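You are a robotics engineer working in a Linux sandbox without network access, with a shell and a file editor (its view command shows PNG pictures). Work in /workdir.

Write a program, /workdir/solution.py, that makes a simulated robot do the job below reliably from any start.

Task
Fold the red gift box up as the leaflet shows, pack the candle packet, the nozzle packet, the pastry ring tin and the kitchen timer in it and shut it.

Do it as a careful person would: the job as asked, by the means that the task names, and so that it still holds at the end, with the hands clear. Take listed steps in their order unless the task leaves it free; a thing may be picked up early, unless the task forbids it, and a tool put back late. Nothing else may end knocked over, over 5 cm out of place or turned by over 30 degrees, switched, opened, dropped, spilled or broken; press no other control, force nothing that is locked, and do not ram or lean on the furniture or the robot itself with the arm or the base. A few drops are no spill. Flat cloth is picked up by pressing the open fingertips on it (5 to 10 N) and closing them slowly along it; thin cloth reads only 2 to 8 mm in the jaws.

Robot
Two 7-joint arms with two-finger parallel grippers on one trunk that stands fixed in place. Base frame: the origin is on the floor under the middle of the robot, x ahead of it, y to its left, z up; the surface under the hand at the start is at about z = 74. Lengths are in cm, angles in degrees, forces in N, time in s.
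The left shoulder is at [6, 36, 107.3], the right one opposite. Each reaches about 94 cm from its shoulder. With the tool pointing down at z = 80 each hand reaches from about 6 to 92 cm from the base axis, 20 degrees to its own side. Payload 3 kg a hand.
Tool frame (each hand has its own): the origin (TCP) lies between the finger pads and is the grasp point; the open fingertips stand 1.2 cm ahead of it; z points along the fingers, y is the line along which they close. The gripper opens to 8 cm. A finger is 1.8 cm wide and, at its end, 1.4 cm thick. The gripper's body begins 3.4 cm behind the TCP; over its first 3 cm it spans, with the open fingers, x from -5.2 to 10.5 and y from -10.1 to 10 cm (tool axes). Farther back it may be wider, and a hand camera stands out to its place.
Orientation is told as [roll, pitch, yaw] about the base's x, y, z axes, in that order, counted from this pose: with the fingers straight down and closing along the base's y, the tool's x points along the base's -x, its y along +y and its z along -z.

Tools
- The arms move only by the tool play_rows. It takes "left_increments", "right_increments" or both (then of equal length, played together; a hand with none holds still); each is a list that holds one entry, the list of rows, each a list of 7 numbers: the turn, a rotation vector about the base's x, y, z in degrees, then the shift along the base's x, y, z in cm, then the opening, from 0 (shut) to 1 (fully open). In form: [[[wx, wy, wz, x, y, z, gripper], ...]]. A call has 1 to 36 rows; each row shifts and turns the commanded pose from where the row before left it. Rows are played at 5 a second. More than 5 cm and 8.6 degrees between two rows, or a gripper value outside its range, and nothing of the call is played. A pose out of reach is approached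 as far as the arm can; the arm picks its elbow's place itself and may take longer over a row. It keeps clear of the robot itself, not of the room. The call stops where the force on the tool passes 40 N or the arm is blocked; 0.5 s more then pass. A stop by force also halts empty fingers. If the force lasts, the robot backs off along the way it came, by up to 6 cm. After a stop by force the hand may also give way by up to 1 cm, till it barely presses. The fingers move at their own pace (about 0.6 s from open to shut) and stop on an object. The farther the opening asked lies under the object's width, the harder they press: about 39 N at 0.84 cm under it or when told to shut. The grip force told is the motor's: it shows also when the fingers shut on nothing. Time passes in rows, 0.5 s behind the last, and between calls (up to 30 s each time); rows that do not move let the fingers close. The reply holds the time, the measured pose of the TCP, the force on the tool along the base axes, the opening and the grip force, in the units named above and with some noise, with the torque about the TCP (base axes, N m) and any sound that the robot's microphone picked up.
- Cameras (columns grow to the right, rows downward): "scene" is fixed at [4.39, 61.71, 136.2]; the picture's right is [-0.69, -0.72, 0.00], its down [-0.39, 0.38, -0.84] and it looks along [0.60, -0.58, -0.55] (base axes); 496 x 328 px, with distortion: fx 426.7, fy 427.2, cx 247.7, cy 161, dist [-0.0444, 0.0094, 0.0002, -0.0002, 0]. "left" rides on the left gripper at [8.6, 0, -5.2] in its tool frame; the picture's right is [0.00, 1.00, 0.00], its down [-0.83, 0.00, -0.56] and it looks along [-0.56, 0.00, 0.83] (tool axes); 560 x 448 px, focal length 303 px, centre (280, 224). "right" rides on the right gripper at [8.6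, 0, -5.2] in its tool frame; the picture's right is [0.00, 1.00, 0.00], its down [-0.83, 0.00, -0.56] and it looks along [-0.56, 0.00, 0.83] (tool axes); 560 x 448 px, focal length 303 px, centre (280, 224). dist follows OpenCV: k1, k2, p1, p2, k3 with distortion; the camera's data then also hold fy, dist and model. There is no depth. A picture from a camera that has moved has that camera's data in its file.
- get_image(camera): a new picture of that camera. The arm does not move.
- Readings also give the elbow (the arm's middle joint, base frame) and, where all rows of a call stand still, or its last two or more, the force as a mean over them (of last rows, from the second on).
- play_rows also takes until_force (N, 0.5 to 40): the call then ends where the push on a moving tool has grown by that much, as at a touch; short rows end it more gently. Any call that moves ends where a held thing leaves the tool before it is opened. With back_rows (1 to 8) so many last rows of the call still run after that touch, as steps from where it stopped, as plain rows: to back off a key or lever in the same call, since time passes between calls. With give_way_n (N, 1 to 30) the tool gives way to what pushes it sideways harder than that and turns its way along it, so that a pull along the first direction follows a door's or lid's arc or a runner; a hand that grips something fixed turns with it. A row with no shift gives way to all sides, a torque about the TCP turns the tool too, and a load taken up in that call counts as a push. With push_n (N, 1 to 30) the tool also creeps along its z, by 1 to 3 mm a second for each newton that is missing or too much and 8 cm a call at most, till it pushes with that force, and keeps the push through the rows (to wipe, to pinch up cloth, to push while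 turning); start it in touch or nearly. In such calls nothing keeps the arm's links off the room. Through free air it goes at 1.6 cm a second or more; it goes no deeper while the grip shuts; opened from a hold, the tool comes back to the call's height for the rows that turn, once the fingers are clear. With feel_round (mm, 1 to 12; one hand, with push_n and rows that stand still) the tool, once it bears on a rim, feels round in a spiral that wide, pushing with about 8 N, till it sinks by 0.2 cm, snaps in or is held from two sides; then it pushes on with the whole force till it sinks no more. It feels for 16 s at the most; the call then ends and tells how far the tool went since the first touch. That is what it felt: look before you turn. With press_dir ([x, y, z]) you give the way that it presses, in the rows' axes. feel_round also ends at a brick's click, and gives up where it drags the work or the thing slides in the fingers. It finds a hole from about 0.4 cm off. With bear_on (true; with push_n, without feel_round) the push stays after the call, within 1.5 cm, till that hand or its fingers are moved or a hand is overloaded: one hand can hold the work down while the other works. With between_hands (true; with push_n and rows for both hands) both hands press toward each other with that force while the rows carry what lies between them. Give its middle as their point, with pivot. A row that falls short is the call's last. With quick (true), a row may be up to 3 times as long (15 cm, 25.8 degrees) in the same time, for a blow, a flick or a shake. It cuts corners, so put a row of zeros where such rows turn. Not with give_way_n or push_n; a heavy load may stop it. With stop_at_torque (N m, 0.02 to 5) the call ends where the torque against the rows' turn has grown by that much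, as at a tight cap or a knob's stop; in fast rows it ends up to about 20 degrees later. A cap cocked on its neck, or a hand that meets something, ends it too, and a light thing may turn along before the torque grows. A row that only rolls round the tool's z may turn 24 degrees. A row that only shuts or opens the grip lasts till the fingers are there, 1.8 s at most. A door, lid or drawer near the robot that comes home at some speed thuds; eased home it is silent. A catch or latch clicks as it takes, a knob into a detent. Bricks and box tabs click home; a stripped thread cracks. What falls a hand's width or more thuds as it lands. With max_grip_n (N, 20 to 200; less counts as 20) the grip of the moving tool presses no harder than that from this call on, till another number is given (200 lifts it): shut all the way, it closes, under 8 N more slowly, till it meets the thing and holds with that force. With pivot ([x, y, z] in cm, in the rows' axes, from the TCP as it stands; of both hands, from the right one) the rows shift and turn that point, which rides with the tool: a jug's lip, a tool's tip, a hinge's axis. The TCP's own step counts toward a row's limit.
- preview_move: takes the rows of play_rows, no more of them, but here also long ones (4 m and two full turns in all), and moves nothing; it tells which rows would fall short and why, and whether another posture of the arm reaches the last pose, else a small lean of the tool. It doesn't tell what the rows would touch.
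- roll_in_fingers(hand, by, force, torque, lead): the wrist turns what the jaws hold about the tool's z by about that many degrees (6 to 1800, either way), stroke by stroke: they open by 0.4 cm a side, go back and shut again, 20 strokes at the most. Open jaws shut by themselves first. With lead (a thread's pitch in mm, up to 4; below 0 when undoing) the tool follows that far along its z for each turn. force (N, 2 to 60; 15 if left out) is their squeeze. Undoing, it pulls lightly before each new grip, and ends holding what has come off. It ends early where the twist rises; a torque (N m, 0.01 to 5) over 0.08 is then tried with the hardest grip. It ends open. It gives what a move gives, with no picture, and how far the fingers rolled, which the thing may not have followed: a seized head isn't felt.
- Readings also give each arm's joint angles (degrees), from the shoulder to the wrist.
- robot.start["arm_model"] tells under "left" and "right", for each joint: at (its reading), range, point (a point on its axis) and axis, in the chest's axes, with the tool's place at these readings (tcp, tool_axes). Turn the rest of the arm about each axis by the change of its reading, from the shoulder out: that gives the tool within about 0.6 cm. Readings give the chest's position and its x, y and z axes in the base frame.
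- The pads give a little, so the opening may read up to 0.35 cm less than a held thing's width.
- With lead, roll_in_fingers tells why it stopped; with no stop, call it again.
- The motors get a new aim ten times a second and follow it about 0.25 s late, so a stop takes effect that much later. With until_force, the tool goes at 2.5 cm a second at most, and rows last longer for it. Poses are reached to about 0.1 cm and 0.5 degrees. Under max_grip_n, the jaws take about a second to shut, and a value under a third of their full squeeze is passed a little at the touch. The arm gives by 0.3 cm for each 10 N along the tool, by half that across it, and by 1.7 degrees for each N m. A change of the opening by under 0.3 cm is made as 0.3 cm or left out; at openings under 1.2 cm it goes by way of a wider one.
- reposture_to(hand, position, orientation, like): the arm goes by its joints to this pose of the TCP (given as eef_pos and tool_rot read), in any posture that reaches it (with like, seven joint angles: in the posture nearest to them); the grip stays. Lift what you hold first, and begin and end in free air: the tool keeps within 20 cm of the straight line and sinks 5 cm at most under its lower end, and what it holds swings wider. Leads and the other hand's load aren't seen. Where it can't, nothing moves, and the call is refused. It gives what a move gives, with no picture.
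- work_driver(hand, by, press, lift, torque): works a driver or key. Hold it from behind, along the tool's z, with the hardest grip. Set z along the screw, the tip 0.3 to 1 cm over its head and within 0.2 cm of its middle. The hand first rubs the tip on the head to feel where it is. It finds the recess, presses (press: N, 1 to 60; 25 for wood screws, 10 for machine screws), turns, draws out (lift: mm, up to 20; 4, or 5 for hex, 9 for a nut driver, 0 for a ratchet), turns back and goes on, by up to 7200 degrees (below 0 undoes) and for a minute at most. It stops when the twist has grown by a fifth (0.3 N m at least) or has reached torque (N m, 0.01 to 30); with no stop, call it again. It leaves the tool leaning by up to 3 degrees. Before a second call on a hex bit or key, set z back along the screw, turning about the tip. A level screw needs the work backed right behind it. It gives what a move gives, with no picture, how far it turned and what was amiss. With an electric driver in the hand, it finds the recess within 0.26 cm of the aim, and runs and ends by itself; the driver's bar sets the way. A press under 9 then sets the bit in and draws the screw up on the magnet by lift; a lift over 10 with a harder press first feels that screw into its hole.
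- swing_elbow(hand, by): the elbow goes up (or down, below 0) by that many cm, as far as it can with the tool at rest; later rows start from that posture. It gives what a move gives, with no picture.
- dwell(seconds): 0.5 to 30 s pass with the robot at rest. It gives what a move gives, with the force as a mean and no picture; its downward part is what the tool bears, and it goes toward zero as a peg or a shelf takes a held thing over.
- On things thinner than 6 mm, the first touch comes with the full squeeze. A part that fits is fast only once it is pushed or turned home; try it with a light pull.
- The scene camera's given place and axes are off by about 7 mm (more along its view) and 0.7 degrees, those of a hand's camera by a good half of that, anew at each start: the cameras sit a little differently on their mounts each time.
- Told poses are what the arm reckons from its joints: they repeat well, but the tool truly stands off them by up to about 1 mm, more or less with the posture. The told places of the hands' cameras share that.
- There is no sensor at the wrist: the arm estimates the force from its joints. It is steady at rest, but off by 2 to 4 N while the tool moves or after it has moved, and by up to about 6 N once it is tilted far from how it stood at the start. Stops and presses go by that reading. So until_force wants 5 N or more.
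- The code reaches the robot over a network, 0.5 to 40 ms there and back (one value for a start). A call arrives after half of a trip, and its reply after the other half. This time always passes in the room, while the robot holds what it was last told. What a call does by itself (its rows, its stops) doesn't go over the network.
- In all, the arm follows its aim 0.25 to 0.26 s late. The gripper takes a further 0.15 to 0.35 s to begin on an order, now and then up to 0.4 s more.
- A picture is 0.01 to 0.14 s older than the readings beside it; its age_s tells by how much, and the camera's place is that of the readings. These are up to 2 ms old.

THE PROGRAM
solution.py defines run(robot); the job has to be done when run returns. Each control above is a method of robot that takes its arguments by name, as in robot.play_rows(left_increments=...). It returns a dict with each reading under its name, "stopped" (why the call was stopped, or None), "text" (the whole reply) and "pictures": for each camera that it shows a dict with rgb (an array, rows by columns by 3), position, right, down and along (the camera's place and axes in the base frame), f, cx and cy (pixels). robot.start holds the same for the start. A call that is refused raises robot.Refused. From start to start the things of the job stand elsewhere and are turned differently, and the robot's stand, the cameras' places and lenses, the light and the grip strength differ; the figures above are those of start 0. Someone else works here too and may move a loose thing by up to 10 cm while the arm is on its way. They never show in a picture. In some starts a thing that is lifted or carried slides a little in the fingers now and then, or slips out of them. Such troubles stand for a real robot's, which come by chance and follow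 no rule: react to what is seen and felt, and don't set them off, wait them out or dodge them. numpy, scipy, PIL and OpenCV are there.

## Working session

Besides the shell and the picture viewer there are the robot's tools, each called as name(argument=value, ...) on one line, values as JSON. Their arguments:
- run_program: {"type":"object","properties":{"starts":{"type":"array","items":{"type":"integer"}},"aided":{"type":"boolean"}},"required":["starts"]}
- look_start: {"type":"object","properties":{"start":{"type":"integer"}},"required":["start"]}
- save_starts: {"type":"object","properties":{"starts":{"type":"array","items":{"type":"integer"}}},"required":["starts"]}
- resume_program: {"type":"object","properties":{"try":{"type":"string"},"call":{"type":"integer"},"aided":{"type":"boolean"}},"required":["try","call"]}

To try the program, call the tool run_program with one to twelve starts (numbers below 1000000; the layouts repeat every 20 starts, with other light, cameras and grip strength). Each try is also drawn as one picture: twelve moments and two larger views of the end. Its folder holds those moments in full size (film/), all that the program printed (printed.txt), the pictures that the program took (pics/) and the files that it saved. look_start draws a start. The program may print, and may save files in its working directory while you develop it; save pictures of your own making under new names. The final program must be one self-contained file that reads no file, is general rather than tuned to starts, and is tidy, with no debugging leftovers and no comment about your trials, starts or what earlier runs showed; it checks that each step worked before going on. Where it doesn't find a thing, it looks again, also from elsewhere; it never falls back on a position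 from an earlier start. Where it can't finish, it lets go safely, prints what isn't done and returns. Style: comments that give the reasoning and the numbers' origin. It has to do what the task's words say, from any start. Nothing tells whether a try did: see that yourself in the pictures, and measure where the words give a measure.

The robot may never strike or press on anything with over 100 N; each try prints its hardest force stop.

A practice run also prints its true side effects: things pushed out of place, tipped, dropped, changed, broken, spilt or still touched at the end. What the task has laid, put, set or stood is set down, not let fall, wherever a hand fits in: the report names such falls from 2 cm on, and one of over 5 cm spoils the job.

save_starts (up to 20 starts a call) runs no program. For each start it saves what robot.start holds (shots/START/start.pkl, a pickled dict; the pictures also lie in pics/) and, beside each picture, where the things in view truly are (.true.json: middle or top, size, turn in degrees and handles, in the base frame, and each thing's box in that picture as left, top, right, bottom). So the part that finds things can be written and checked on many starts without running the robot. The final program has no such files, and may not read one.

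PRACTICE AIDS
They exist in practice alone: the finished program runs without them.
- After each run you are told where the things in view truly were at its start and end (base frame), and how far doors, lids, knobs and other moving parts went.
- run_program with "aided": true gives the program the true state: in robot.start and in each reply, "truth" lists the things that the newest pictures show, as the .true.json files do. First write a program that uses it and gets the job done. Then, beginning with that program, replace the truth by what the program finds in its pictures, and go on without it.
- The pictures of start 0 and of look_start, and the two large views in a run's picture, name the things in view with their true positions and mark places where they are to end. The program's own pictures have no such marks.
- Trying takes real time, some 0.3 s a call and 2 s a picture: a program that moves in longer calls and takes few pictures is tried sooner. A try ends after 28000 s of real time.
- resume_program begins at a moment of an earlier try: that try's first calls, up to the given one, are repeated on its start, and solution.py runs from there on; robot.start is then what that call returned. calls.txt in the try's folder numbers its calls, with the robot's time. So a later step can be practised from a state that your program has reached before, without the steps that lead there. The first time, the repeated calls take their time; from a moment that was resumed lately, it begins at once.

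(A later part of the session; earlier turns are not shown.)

```bash
cd /workdir && ls && wc -l src/* && cat build.sh dev.sh ed.py
```

```text
build.sh
dev.sh
diag.py
dry.py
ed.py
ex
fake.py
lay.py
mk.sh
mont.py
off.py
off1.py
off2.py
off3.py
pics
runs
scan.py
shots
solution.py
src
st.py
start0
t.py
tools.py
v
    55 src/a_head.py
    74 src/b_box.py
   141 src/c_arm.py
   226 src/e_vision.py
   144 src/e_world.py
   258 src/f_robot.py
   110 src/g_plan.py
   296 src/h_tray.py
   182 src/i_lid.py
   248 src/j_pack.py
   190 src/k_steps.py
   141 src/z_dev.py
  2065 total
# build.sh [extra files]: concatenates the parts into solution.py
cat src/[a-k]_*.py "$@" > solution.py
# dev.sh 'RESUME=("060_start9",12); STOP=3'
cat src/[a-k]_*.py src/z_dev.py > solution.py; echo "$1" >> solution.py; python -c "import ast;ast.parse(open('solution.py').read())"
def sub(f,a,b,n=1):
    f=f if '/' in f or f.endswith('.py') else [g for g in __import__('glob').glob('/workdir/src/%s_*.py'%f)][0]
    s=open(f).read(); assert a in s,(f,a); assert n!=1 or s.count(a)==1,('many',f,a); open(f,'w').write(s.replace(a,b))
def between(f,a,b,new):
    f=f if '/' in f or f.endswith('.py') else [g for g in __import__('glob').glob('/workdir/src/%s_*.py'%f)][0]
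    s=open(f).read(); i=s.index(a); j=s.index(b,i+1) if b else len(s); open(f,'w').write(s[:i]+new+s[j:])
```

```bash
cd /workdir && cat src/a_head.py src/b_box.py src/c_arm.py
```

```text
"""Fold the red gift box as its leaflet shows, pack the four goods and shut it.

Lengths are in cm, angles in degrees, forces in N.  Most motions are written in the box's own
frame: the origin is on the table under the middle of the base panel, v points to the front
wall, u runs across the box and z is up.  The lid lies toward -v.
"""
from collections import namedtuple
from contextlib import suppress
from itertools import product

import cv2
import numpy as np
from scipy.ndimage import binary_opening, distance_transform_edt, gaussian_filter1d, map_coordinates
from scipy.optimize import least_squares
from scipy.spatial.transform import Rotation

TABLE = 74.0                                # height of the table top, from the task
HANDS = ('left', 'right')
OTHER = {'left': 'right', 'right': 'left'}
SIGN = {'left': 1, 'right': -1}             # the side of the box (in v) that a hand works from
U, V, UP = np.eye(3)
DOWN = np.diag([-1.0, 1.0, -1.0])           # the tool's axes at roll = pitch = yaw = 0


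class Trouble(Exception):
    """A step cannot be finished."""


def vec(*values):
    return np.array(values, float)


def unit(v):
    return v / np.linalg.norm(v)


def cos(degrees):
    return np.cos(np.radians(degrees))


def sin(degrees):
    return np.sin(np.radians(degrees))


def turn(axis, degrees):
    """Rotation matrix about a unit axis."""
    return cv2.Rodrigues(np.radians(degrees) * np.asarray(axis, float))[0]


def heading(v):
    return np.degrees(np.arctan2(v[1], v[0]))


def wrap(degrees, period=360):
    return (degrees + period / 2) % period - period / 2


# ---------------------------------------------------------------------------------------------
# The box: rigid card panels on hinges.  Sizes were measured on pictures of the flat blank.
# ---------------------------------------------------------------------------------------------
CARD = 0.3                                  # thickness; hinges lie in the middle of the card
SIDE_U, WALL_V, WALL = 7.65, 8.15, 4.92     # hinges of the sides and walls; their height
EAR_V = 7.82                                # hinges of the ears
TOP_V, INNER_V, FRONT_END = 13.07, 13.74, 18.4
LID, WING_U, WING, FLAP = 15.28, 7.18, 4.05, 3.84
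LID_V = -WALL_V - WALL
FLAP_V = LID_V - LID
DOUBLE_V = 7.81                             # middle of the finished double front wall


def _panels():
    """name -> (parent, point on the hinge, direction away from it, outline), all as they lie flat."""
    def both(half):
        return half + [(-u, v) for u, v in reversed(half)]

    panels = {
        'base': (None, None, None, both([(SIDE_U, -WALL_V), (SIDE_U, WALL_V)])),
        'front': ('base', WALL_V * V, V, both([(7.73, WALL_V), (7.73, TOP_V)])),
        'top': ('front', TOP_V * V, V, both([(7.33, TOP_V), (7.33, INNER_V)])),
        'inner': ('top', INNER_V * V, V, both([(7.33, INNER_V), (7.0, FRONT_END), (5.9, FRONT_END),
                                               (5.7, 18.69), (2.76, 18.69), (2.56, FRONT_END)])),
        'back': ('base', -WALL_V * V, -V, both([(SIDE_U, -WALL_V), (SIDE_U, LID_V)])),
        'lid': ('back', LID_V * V, -V, both([(WING_U, LID_V), (WING_U, FLAP_V)])),
        'flap': ('lid', FLAP_V * V, -V, both([(6.65, FLAP_V), (5.5, FLAP_V - FLAP)]))}
    for name, s in (('near', -1), ('far', 1)):
        def mirrored(points):
            return [(s * u, v) for u, v in points]

        edge, wing = SIDE_U + WALL, WING_U + WING
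        panels[name + ' side'] = ('base', s * SIDE_U * U, s * U, mirrored(
            [(SIDE_U, -EAR_V), (edge, -EAR_V), (edge, EAR_V), (SIDE_U, EAR_V)]))
        for end, f, reach in (('front', 1, 13.78), ('back', -1, 13.44)):
            panels[f'{name} {end} ear'] = (name + ' side', f * EAR_V * V, f * V, mirrored(
                [(7.95, f * EAR_V), (12.32, f * EAR_V), (12.32, f * (reach - 1.95)),
                 (11.3, f * reach), (7.95, f * reach)]))
        panels[name + ' wing'] = ('lid', s * WING_U * U, s * U, mirrored(
            [(WING_U, -13.6), (8.2, -13.9), (9.2, -14.8), (10.2, -16.15), (wing, -18.1),
             (wing, -26.05), (WING_U, -27.58)]))
    outlines = {name: np.array([(u, v, 0.0) for u, v in p[3]]) for name, p in panels.items()}
    # A folded crease is red out to its corner, so both panels reach a little over their hinge.
    for name, (parent, hinge, out, _) in list(panels.items())[1:]:
        for outline, way in ((outlines[parent], out), (outlines[name], -out)):
            outline[np.abs((outline - hinge) @ out) < 0.01] += 0.4 * CARD * way
    return {name: (*p[:3], outlines[name]) for name, p in panels.items()}


PANELS = _panels()
POSE = ('x', 'y', 'yaw')


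def flat_box(x, y, yaw):
    """A box is a dict of its place on the table and the angle of each crease."""
    return dict({name: 0.0 for name in PANELS if name != 'base'}, x=x, y=y, yaw=yaw)


def box_frame(box):
    return turn(UP, box['yaw']), vec(box['x'], box['y'], TABLE)


def panel_frames(box):
    """name -> (rotation, shift) that takes a panel from its flat outline to the robot's base frame."""
    R, t = box_frame(box)
    frames = {'base': (R, t + UP * CARD / 2)}
    for name, (parent, hinge, out, _) in PANELS.items():
        if parent:
            R, t = frames[parent]
            fold = turn((out[1], -out[0], 0), box[name])
            frames[name] = (R @ fold, t + R @ (hinge - fold @ hinge))
    return frames


# ---------------------------------------------------------------------------------------------
# Poses of the tool, and a model of the arms to check a motion on before it is played
# ---------------------------------------------------------------------------------------------
Pose = namedtuple('Pose', 'p R opening')    # the TCP, the tool's axes as columns, the jaws in cm
TIP = 1.2                                   # the fingertips' end stands this far ahead of the TCP
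CAMERA = vec(8.6, 0, -5.2)                  # the hand camera's place, in the tool's frame
FINGER = 1.4                                # thickness of a finger at its end


def axes(z, camera):
    """Tool axes with the fingers along z and the camera (the tool's x) toward a side."""
    x = unit(camera - (camera @ z) * z)
    return np.c_[x, np.cross(z, x), z]


def leaning(toward, degrees, camera):
    """Fingers down, with the hand's body leaning toward a side."""
    return axes(-UP * cos(degrees) - toward * sin(degrees), camera)


def tool(point, R, opening, aside=0 * U):
    """The pose that puts the fingers' end on a point: its middle, or `aside` along the jaws."""
    offset = np.sign(aside @ R[:, 1]) * np.linalg.norm(aside)
    return Pose(np.asarray(point, float) - R @ (0, offset, TIP), R, opening)


def shifted(pose, by):
    return pose._replace(p=pose.p + by)


def at_height(pose, z):
    return pose._replace(p=vec(*pose.p[:2], z))


def moved(pose, R, t):
    return Pose(R @ pose.p + t, R @ pose.R, pose.opening)


# Denavit-Hartenberg rows (a, d, alpha) with the distances between the axes in
# robot.start['arm_model']; the angle of a row is SENSE * reading + ZERO.
LINKS = ((0, 0, 0), (0, 0, -90), (0, 31.6, 90), (8.25, 0, 90), (-8.25, 38.4, -90), (0, 0, 90), (8.8, 0, 90))
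SENSE, ZERO = vec(1, 1, 1, -1, 1, -1, 1), vec(0, 0, 0, 0, 0, 180, 45)
# Balls (x, y, z, radius) that cover each link and the gripper, sized from pictures of the robot.
LINK_BALLS = (
    ((0, 0, 0, 6), (0, -7, 0, 6), (0, 0, -12, 6), (0, 0, -18, 6)),
    ((0, 0, 7, 6), (0, -6, 0, 6), (0, -12, 0, 6), (0, -17, 0, 6)),
    ((0, 0, -12, 6), (0, 0, -6, 6), (8.25, 0, 0, 5.7), (8.25, 5.5, 0, 5.7), (4, 3, -2, 5.7)),
    ((0, 0, 0, 5.7), (0, 0, 5.5, 5.7), (-8.25, 6, 0, 5.7), (-8.25, 10, 0, 5.7), (-4, 3, 3, 5.7)),
    ((0, 0, -22, 5.7), (0, 3, -19, 5.3), (0, 6, -15, 4.3), (0, 8, -10, 3.8), (0, 8.5, -5, 4.2),
     (0, 8, 0, 5.2), (0, 5, 0, 5.2)),
    ((0, 0, 0, 5), (0, 0, 2, 5), (8.8, 0, 0, 4.7), (8.8, 4, 0, 4.6), (8.8, -3, 0, 4.6), (4.4, 1.5, 0, 5)),
    ((0, 0, 7.5, 4.6), (4.3, 4.3, 8, 3.2)))
GRIPPER_BALLS = ([(0, y, z, 2.5) for y in np.linspace(-7.6, 7.6, 6) for z in (-5.8, -8.5)]
                 + [(9, 0, -6.5, 2.0), (5, 0, -8, 2), (-3.8, 0, -5.4, 2), (-3.8, 0, -7.3, 2), (0, 0, 0, 1.4)])
ARM_BALLS = sum(map(len, LINK_BALLS[:6]))   # the balls after these are fixed to the tool


class Arm:
    """Kinematics for many postures at once; `q` holds a row of seven readings for each."""

    def __init__(self, hand, start):
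        self.low, self.high = np.array(start['arm_model'][hand]['range'], float).T
        # The arm is stretched out at an elbow reading of 27; the wrist's axes line up at 0.
        self.usable = np.maximum(self.low, (-180, -180, -180, 33, -180, 0, -360))
        self.shoulder = vec(6, 36 * SIGN[hand], 107.3)
        self.root = np.diag(vec(1, -SIGN[hand], 1, 1))      # the left arm mirrors the right one
        self.root[:3, 3] = self.shoulder
        self.fixed = [np.block([[turn(U, alpha), vec(a, -d * sin(alpha), d * cos(alpha))[:, None]],
                                [vec(0, 0, 0, 1)]]) for a, d, alpha in LINKS]
        self.to_tool = np.eye(4)
        p, R, _ = measured(start, hand)
        flange = self.frames(np.array([start[hand + '_joint angles']]))[0, 6]
        self.to_tool = np.linalg.inv(flange) @ np.block([[R, p[:, None]], [vec(0, 0, 0, 1)]])

    def frames(self, q):
        """The frames of the seven links and of the tool."""
        angles = SENSE * q + ZERO
        c, s = cos(angles)[..., None], sin(angles)[..., None]
        frames, T = np.empty((len(q), 8, 4, 4)), np.tile(self.root, (len(q), 1, 1))
        for i, fixed in enumerate(self.fixed):
            T = (T.reshape(-1, 4) @ fixed).reshape(-1, 4, 4)
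            x, y = T[..., 0].copy(), T[..., 1].copy()
            T[..., 0], T[..., 1] = c[:, i] * x + s[:, i] * y, c[:, i] * y - s[:, i] * x
            frames[:, i] = T
        frames[:, 7] = T @ self.to_tool
        return frames

    def solve(self, q, p, R, rounds):
        """Least joint motion toward the poses, as the robot's own; returns q and the miss in cm."""
        for _ in range(rounds):
            frames = self.frames(q)[:, :, :3]
            spin = frames[:, :7, :, 2] * (SENSE * self.root[1, 1])[:, None]
            tcp, now = frames[:, 7, :, 3], frames[:, 7, :, :3]
            J = np.concatenate([np.cross(spin, tcp[:, None] - frames[:, :7, :, 3]) / 30, spin], 2)
            error = np.c_[(p - tcp) / 30, np.cross(now, R, axis=1).sum(2) / 2]
            error *= np.minimum(1, 0.4 / (np.linalg.norm(error, axis=1, keepdims=True) + 1e-9))
            step = J @ np.linalg.solve(J.transpose(0, 2, 1) @ J + 1e-3 * np.eye(6), error[..., None])
            q = np.clip(q + np.degrees(step[..., 0]), self.low, self.high)
        reached = self.frames(q)[:, 7, :3]
        return q, (np.linalg.norm(reached[..., 3] - p, axis=1)
                   + 15 * np.linalg.norm(reached[..., :3] - R, axis=(1, 2)))

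    def margin(self, q):
        return np.minimum(q - self.usable, self.high - q).min(-1)

    def balls(self, q):
        frames = self.frames(q)[:, :, :3]
        groups = [np.array(group, float) for group in (*LINK_BALLS, GRIPPER_BALLS)]
        centres = [np.c_[g[:, :3], np.ones(len(g))] @ frames[:, i].transpose(0, 2, 1) for i, g in enumerate(groups)]
        radii = np.vstack(groups)[:, 3:]
        return np.concatenate([np.concatenate(centres, 1), np.tile(radii, (len(q), 1, 1))], 2)

    def own_gap(self, q):
        """Room of the forearm and the hand from the arm's own shoulder, and from each other.

        It is counted from where the robot begins to swing the elbow away, which must not happen
        unplanned beside the other arm.
        """
        def gap(a, b):
            distances = np.linalg.norm(a[:, :, None, :3] - b[:, None, :, :3], axis=3)
            return (distances - a[:, :, None, 3] - b[:, None, :, 3]).min((1, 2))

        balls = self.balls(q)
        return np.minimum(gap(balls[:, :8], balls[:, 20:]) - 2, gap(balls[:, 20:25], balls[:, ARM_BALLS + 2:]) - 0.7)


def measured(reply, hand):
    R = Rotation.from_euler('xyz', reply[hand + '_tool_rot'], degrees=True).as_matrix() @ DOWN
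    return Pose(vec(*reply[hand + '_eef_pos']), R, reply[hand + '_grip_width'])


def arm_gap(left, right, grippers=False):
    """Least gap between two arms' balls over a motion; that of the grippers counts only if asked for."""
    a, b = left[..., :3], right[..., :3]
    squares = (a ** 2).sum(-1)[..., None] + (b ** 2).sum(-1)[:, None] - 2 * a @ b.transpose(0, 2, 1)
    gaps = np.sqrt(np.maximum(squares, 0)).min(0) - left[0, :, 3:] - right[0, :, 3]
    if not grippers:
        gaps[ARM_BALLS:, ARM_BALLS:] = np.inf
    return gaps.min()
```

```bash
cd /workdir && cat src/f_robot.py src/g_plan.py
```

```text
# ---------------------------------------------------------------------------------------------
# Moving the hands: for real, and in rehearsal
# ---------------------------------------------------------------------------------------------
# A hand that has no part in a motion waits out to its side, over a foot above the table.
PARKED = {'left': Pose(vec(38, 44, 108), DOWN, 8), 'right': Pose(vec(28, -60, 108), DOWN, 8)}
ROWS = 36                                   # the most that one call plays


class Hands:
    """Motions are written against this class, with all poses in the box's frame."""
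    box = None

    def in_room(self, pose):
        return moved(pose, *box_frame(self.box))

    def in_box(self, pose):
        R, t = box_frame(self.box)
        return moved(pose, R.T, -R.T @ t)

    def aim(self, hand):
        return self.in_box(self.aims[hand])

    def rows(self, hand, poses, step):
        """Straight lines through the poses, in rows of at most `step` cm and 2.7 degrees per cm.

        A stop comes 0.25 s late, in which the push on the table grows by 33 N for each cm.  So a hand
        that is low enough to meet anything sinks by no more than 1.1 cm a row, which keeps it under 90 N.
        """
        rows, a = [], self.aims[hand]
        for b in map(self.in_room, poses):
            sink = (a.p[2] - b.p[2]) / 1.1 if b.p[2] < TABLE + 12 else 0
            swing = Rotation.from_matrix(b.R @ a.R.T).as_rotvec()
            angle = np.degrees(np.linalg.norm(swing)) / np.clip(2.7 * step, 4, 8)
            count = int(np.ceil(max(1, np.linalg.norm(b.p - a.p) / step, angle, sink)))
            rows += [Pose(a.p + k * (b.p - a.p), cv2.Rodrigues(k * swing)[0] @ a.R,
                          a.opening + k * (b.opening - a.opening)) for k in np.arange(1, count + 1) / count]
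            a = b
        return rows

    def go(self, hand, *poses, step=3, **options):
        return self.play({hand: self.rows(hand, poses, step)}, **options)

    def together(self, step=3, **poses):
        self.play({hand: self.rows(hand, way, step) for hand, way in poses.items()})

    def approach(self, hand, *poses, step=3):
        """Go through free air, then take out what the arm has missed its aim by."""
        self.go(hand, *poses, step=step)
        self.sync(hand)

    def grip(self, hand, opening, **options):
        self.go(hand, *[self.aim(hand)._replace(opening=opening)] * 4, **options)

    def rise(self, hand, z):
        self.go(hand, at_height(self.aim(hand), z))


class Rehearsal(Hands):
    """Stands in for the robot and only notes where the hands would go."""

    def __init__(self, job):
        self.box, self.goods, self.aims, self.path = dict(job.box), job.goods, {}, []
        self.clicks = 2

    def enter(self, **poses):
        self.aims = {hand: self.in_room(pose) for hand, pose in poses.items()}
        self.path, self.busy = [poses], list(poses)

    def play(self, rows, **options):
        for k in range(max(map(len, rows.values()))):
            self.aims.update({hand: way[k] for hand, way in rows.items() if k < len(way)})
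            self.path.append({hand: self.aim(hand) for hand in self.aims})

    def touch(self, hand, pose, force, step=0.25):
        self.go(hand, pose)
        return 0.0

    def width(self, hand):
        return 0.0

    def sync(self, *args, **options):
        pass

    wait = view = confirm = confirm_good = bear_on = pinch = expect = sync


class Job(Hands):
    """The real robot, and all that is known of the box and the room."""

    def __init__(self, robot):
        self.robot, self.reply = robot, robot.start
        self.arms = {hand: Arm(hand, robot.start) for hand in HANDS}
        self.aims = {hand: measured(robot.start, hand) for hand in HANDS}
        self.mounts = {hand: np.zeros(6) for hand in HANDS}
        self.box = flat_box(0, 0, 0)
        self.room = self.postures = None
        self.busy, self.goods = [], {}
        self.clicks = 0
        self.keep = KEEP
        self.random = np.random.default_rng(0)

    def joints(self, hand):
        return np.array([self.reply[hand + '_joint angles']], float)

    def width(self, hand):
        return self.reply[hand + '_grip_width']

    def sync(self, hand):
        self.aims[hand] = measured(self.reply, hand)._replace(opening=self.aims[hand].opening)

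    def play(self, rows, slack=1.8, **options):
        """Play rows of poses; returns whether a touch that was asked for ended them.

        The arm gives by 1.2 cm under the 40 N that stop a call; more than `slack` means that it fell short.
        """
        count = max(map(len, rows.values()))
        rows = {hand: way + way[-1:] * (count - len(way)) for hand, way in rows.items()}
        for first in range(0, count, ROWS):
            increments = {}
            for hand, way in rows.items():
                way = [self.aims[hand]] + way[first:first + ROWS]
                increments[hand + '_increments'] = [[
                    [*Rotation.from_matrix(b.R @ a.R.T).as_rotvec(degrees=True).tolist(), *(b.p - a.p).tolist(),
                     float(np.clip(b.opening / 8, 0, 1))] for a, b in zip(way, way[1:])]]
                self.aims[hand] = way[-1]
            try:
                self.reply = self.robot.play_rows(**increments, **options)
            except self.robot.Refused as refusal:
                for hand in rows:
                    self.sync(hand)
                raise Trouble(f'the robot refuses a move: {refusal}')
            self.clicks += sum(line.count('click') for line in self.reply['text'].splitlines()
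                               if line.startswith('heard'))
            stopped = self.reply['stopped']
            short = any(np.linalg.norm(measured(self.reply, hand).p - self.aims[hand].p) > slack for hand in rows)
            if stopped or short or 'push_n' in options:
                for hand in rows:
                    self.sync(hand)
            if stopped and 'until_force' in options:
                return True
            if stopped or short:
                raise Trouble(stopped or 'a hand fell short of its pose')
        return False

    def touch(self, hand, pose, force, step=0.25):
        """Creep toward the pose till the push has grown by `force`; returns how far short that was."""
        self.go(hand, pose, step=step, until_force=force)
        self.sync(hand)
        return np.linalg.norm(self.aim(hand).p - pose.p)

    def expect(self, condition, complaint):
        if not condition:
            raise Trouble(complaint)

    def bear_on(self, hand, pose, force):
        """Press straight down at about this pose, and keep pressing while the other hand works."""
        self.sync(hand)
        # Under load the hand gives 2 mm away from its shoulder, which would drag the card along.
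        back = 0.2 * unit((self.arms[hand].shoulder - self.aims[hand].p) * (1, 1, 0))
        self.play({hand: [shifted(self.aims[hand], k * back) for k in (0.3, 0.6, 0.8, 0.9, 1, 1)]},
                  slack=np.inf, push_n=force, bear_on=True, press_dir=[0, 0, -1])
        self.expect(np.linalg.norm(self.aim(hand).p - pose.p) < 0.8, f'the {hand} hand has not come to rest on the card')

    def pinch(self, hand, widths, force):
        """Shut the jaws, and make sure that they hold something as thick as expected."""
        self.grip(hand, 0, max_grip_n=force)
        self.wait(0.5)
        self.expect(widths[0] < self.width(hand) < widths[1], f'the {hand} jaws read {self.width(hand)} cm')

    def wait(self, seconds):
        self.reply = self.robot.dwell(seconds=seconds)

    def enter(self, **poses):
        """Bring both arms, high over the table, into the postures that the plan has chosen."""
        self.busy = list(poses)
        now = {hand: self.joints(hand)[0] for hand in HANDS}
        choices = [[(first, self.route(first, now[OTHER[first]])),
                    (OTHER[first], self.route(OTHER[first], self.postures[first]))] for first in HANDS]
        for hand, (gap, corners) in max(choices, key=lambda moves: min(route[0] for _, route in moves)):
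            self.expect(gap > 0, f'there is no free way for the {hand} arm')
            # In legs of 50 degrees at most, the robot keeps to the way that was checked.
            for a, b in zip(corners, corners[1:]):
                for posture in np.linspace(a, b, 1 + int(np.ceil((np.abs(b - a).max() - 3) / 50)))[1:]:
                    self.reposture(hand, posture)
        self.together(**{hand: [poses.get(hand, self.in_box(PARKED[hand]))] for hand in HANDS})

    def route(self, hand, other_posture):
        """A way by the joints to the planned posture: straight if that is free, else round a corner.

        Returns its least gap (to things, the other arm, the trunk, the box below) and its corners.
        """
        arm, start, goal = self.arms[hand], self.joints(hand)[0], self.postures[hand]
        other = self.arms[OTHER[hand]].balls(other_posture[None])
        best = (-np.inf, None)
        for spread in np.linspace(0, 50, 150):
            corner = np.clip((start + goal) / 2 + spread * self.random.normal(size=7), arm.low + 8, arm.high - 8)
            postures = np.vstack([np.linspace(start, corner, 8), np.linspace(corner, goal, 8)])
            balls = arm.balls(postures)
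            hand_balls = balls[:, ARM_BALLS:]
            lowest = (hand_balls[..., 2] - hand_balls[..., 3]).min(1)
            gap = min(self.room.clearance(balls), arm_gap(balls, other, grippers=True) - 1,
                      arm.own_gap(postures).min() + 1, hand_balls[..., 0].min() - 15,
                      lowest.min() - lowest[[0, -1]].min() + 6)
            if gap > best[0]:
                best = (gap, [start, corner, goal] if spread else [start, goal])
            if best[0] > 3 - spread / 25:
                break
        return best

    def reposture(self, hand, posture):
        frame = self.arms[hand].frames(posture[None])[0, 7, :3]
        angles = Rotation.from_matrix(frame[:, :3] @ DOWN).as_euler('xyz', degrees=True)
        try:
            self.reply = self.robot.reposture_to(hand=hand, position=frame[:, 3].tolist(),
                                                 orientation=angles.tolist(), like=posture.tolist())
        except self.robot.Refused as refusal:
            raise Trouble(f'the {hand} arm cannot change its posture: {refusal}')
        self.sync(hand)

    def view(self, hand):
        picture = self.robot.get_image(camera=hand)['pictures'][hand]
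        p, R, opening = measured(self.reply, hand)
        # Balls along each finger, and over the other arm, mask what the robot itself hides.
        balls = [(*(p + R @ (0, side * (opening / 2 + y), z)), radius)
                 for side in (1, -1) for y, z, radius in ((0.6, 0.4, 1.4), (0.9, -1, 1.6), (1.3, -2.4, 1.9))]
        other = self.arms[OTHER[hand]].balls(self.joints(OTHER[hand]))[0] + (0, 0, 0, 0.7)
        return View(picture, self.mounts[hand], np.vstack([balls, other]))

    def look(self, expected):
        """Measure the box's place and the creases that are expected to have changed."""
        views = [self.view(hand) for hand in HANDS]
        box, quality = fit_box(views, self.box, expected)
        self.expect(quality > 0.7, 'the box does not look as expected')
        if box['front'] < 45:
            box.update({name: ear_angle(views, box, name) for name in expected
                        if name.endswith(' ear') and box[name] > 45})
        self.box = box

    def follow(self, views):
        """Take the box's place from views that were made for something else, if they show it well."""
        box, quality = fit_box(views, self.box, {})
        if quality > 0.7:
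            self.box.update({key: box[key] for key in POSE})

    def confirm(self, *hands):
        """A last look before a contact, since someone may have moved the box meanwhile."""
        box, quality = fit_box([self.view(hand) for hand in hands], self.box, {})
        off = np.hypot(box['x'] - self.box['x'], box['y'] - self.box['y']) + abs(box['yaw'] - self.box['yaw']) / 6
        # Views from so near and askew show too little of the box to fit as well as the others.
        self.expect(off < 1.2 and quality > 0.2, 'the box has been moved')

    def confirm_good(self, name):
        seen = find_good([self.view('left')], name)
        # One view takes the good to lie on the floor, so it errs by about as much as it is raised.
        leeway = 0.8 + abs(self.goods[name].p[2] - TABLE - LYING)
        self.expect(seen and np.linalg.norm((seen.p - self.goods[name].p)[:2]) < leeway, f'the {name} has been moved')


# ---------------------------------------------------------------------------------------------
# Planning: where the box has to lie for a motion, and in which postures the arms begin it
# ---------------------------------------------------------------------------------------------
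# A plan's score is the least of: the gap between the arms in cm, the gap to the things on the
# table plus 2.5 cm, and a third of the joints' margin in degrees.  The robot itself refuses rows
# where the modelled gap between the arms comes to about 1 cm.
AMPLE, LEAST = 4.0, 1.5
Plan = namedtuple('Plan', 'score place variant postures')


def rehearse(job, motion, variant):
    """The hands' poses along a motion, about 3 cm or 12 degrees apart."""
    rehearsal = Rehearsal(job)
    motion(rehearsal, **variant)
    path = rehearsal.path[:1]
    for poses in rehearsal.path:
        if any(np.linalg.norm(p.p - path[-1][hand].p) + 10 * np.linalg.norm(p.R - path[-1][hand].R) > 2.9
               for hand, p in poses.items()):
            path.append(poses)
    return path


def ways(job, hand, path, places):
    """For each place, an arm's best ways along the path, as (score, cost, first posture, balls)."""
    arm, now = job.arms[hand], job.joints(hand)
    goals = [[moved(poses[hand], *box_frame(place)) if hand in poses else PARKED[hand] for place in places]
             for poses in path]
    p, R = (np.array([[pose[k] for pose in row] for row in goals]) for k in (0, 1))
    seeds = np.vstack([now, job.random.uniform(arm.low + 20, arm.high - 20, (90 if len(places) > 1 else 300, 7))])
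    which = np.repeat(np.arange(len(places)), len(seeds))
    q, miss = arm.solve(np.tile(seeds, (len(places), 1)), p[0, which], R[0, which], 25)
    useful = np.flatnonzero((miss < 0.2) & (arm.margin(q) > 3 * LEAST))
    useful = useful[np.unique(np.c_[which, np.round(q / 25)][useful], axis=0, return_index=True)[1]]
    q, which = q[useful], which[useful]
    track, score = [], np.full(len(q), AMPLE)
    for t in range(len(path)):
        if t == 0 or not np.array_equal(p[t, 0], p[t - 1, 0]) or not np.array_equal(R[t, 0], R[t - 1, 0]):
            q, miss = arm.solve(q, p[t, which], R[t, which], 2)
            elbow = arm.frames(q)[:, 3, :3, 3]          # to stay high, off the trunk and not far behind it
            score = np.min([score, np.where(miss < 0.3, arm.margin(q) / 3, -miss), elbow[:, 2] - TABLE - 20,
                            np.hypot(*elbow[:, :2].T) - 22, elbow[:, 0] + 14, arm.own_gap(q)], 0)
        track.append(q)
    track = np.stack(track, 1)
    cost = np.abs(track[:, 0] - now).sum(1) / 800      # of equals, the nearest posture wins
    elbows = arm.frames(track[:, 0])[:, 3, :3, 3]
    chosen = [[] for _ in places]
    for i in np.argsort(cost - score):
        others = chosen[which[i]]
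        if score[i] > LEAST and len(others) < 6 and all(np.linalg.norm(elbows[i] - elbows[j]) > 5 for j in others):
            others.append(i)
    return [[(min(score[i], job.room.clearance(balls) + 2.5), cost[i], track[i, 0], balls)
             for i in indices for balls in [arm.balls(track[i])]] for indices in chosen]


def best_plan(job, motion, variants, places):
    """Earlier variants and nearer places are preferred.  The score is 0 if nothing can be done."""
    best, merit = Plan(0, None, None, None), 0
    for rank, variant in enumerate(variants):
        if merit > AMPLE - 0.5:
            break
        path = rehearse(job, motion, variant)
        for place, lefts, rights in zip(places, *(ways(job, hand, path, places) for hand in HANDS)):
            effort = (rank / 10 + np.hypot(place['x'] - job.box['x'], place['y'] - job.box['y']) / 60
                      + abs(place['yaw'] - job.box['yaw']) / 200)
            for left, right in product(lefts, rights):
                score, cost = min(left[0], right[0]), left[1] + right[1] + effort
                if score > LEAST and score - cost > merit:
                    score = min(score, arm_gap(left[3], right[3]))
                    if score > LEAST and score - cost > merit:
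                        best, merit = Plan(score, place, variant, dict(left=left[2], right=right[2])), score - cost
    return best


def free_places(job):
    """Places to which the box can be slid without meeting a thing or leaving the table."""
    places = [dict(job.box, x=job.room.edge + x, y=y, yaw=yaw)
              for x in range(9, 28, 3) for y in range(-38, -7, 4) for yaw in range(-45, 76, 15)]
    tightest = min(job.room.leeway(job.box), 1.5) - 0.5

    def reachable(place):
        return all(job.room.leeway({key: old + k * (place[key] - old) for key, old in job.box.items()}) >= tightest
                   for k in (0.2, 0.4, 0.6, 0.8))

    return [place for place in places if job.room.bears(place) and job.room.leeway(place) > 2 and reachable(place)]


def perform(job, motion, variants=({},)):
    """Play a motion where the box lies."""
    plan = best_plan(job, motion, variants, [job.box])
    if plan.score < LEAST:
        raise Trouble(f'the arms cannot reach for {motion.__name__}')
    job.postures = plan.postures
    return motion(job, **plan.variant)


def make_room(job, motion, variants=({},)):
    """Slide the box to a better place for a motion, unless it lies well enough."""
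    here = best_plan(job, motion, variants, [job.box]).score if job.room.bears(job.box) else 0
    if here < AMPLE - 1:
        plan = best_plan(job, motion, variants, free_places(job))
        if plan.score > here + 0.5:
            perform(job, slide_box, options(place=[plan.place], lean=(0, 20), camera=(1, -1), hand=HANDS[::-1]))
            inspect(job)


def options(**choices):
    """Every combination of the choices, as variants for a motion."""
    return [dict(zip(choices, values)) for values in product(*choices.values())]
```

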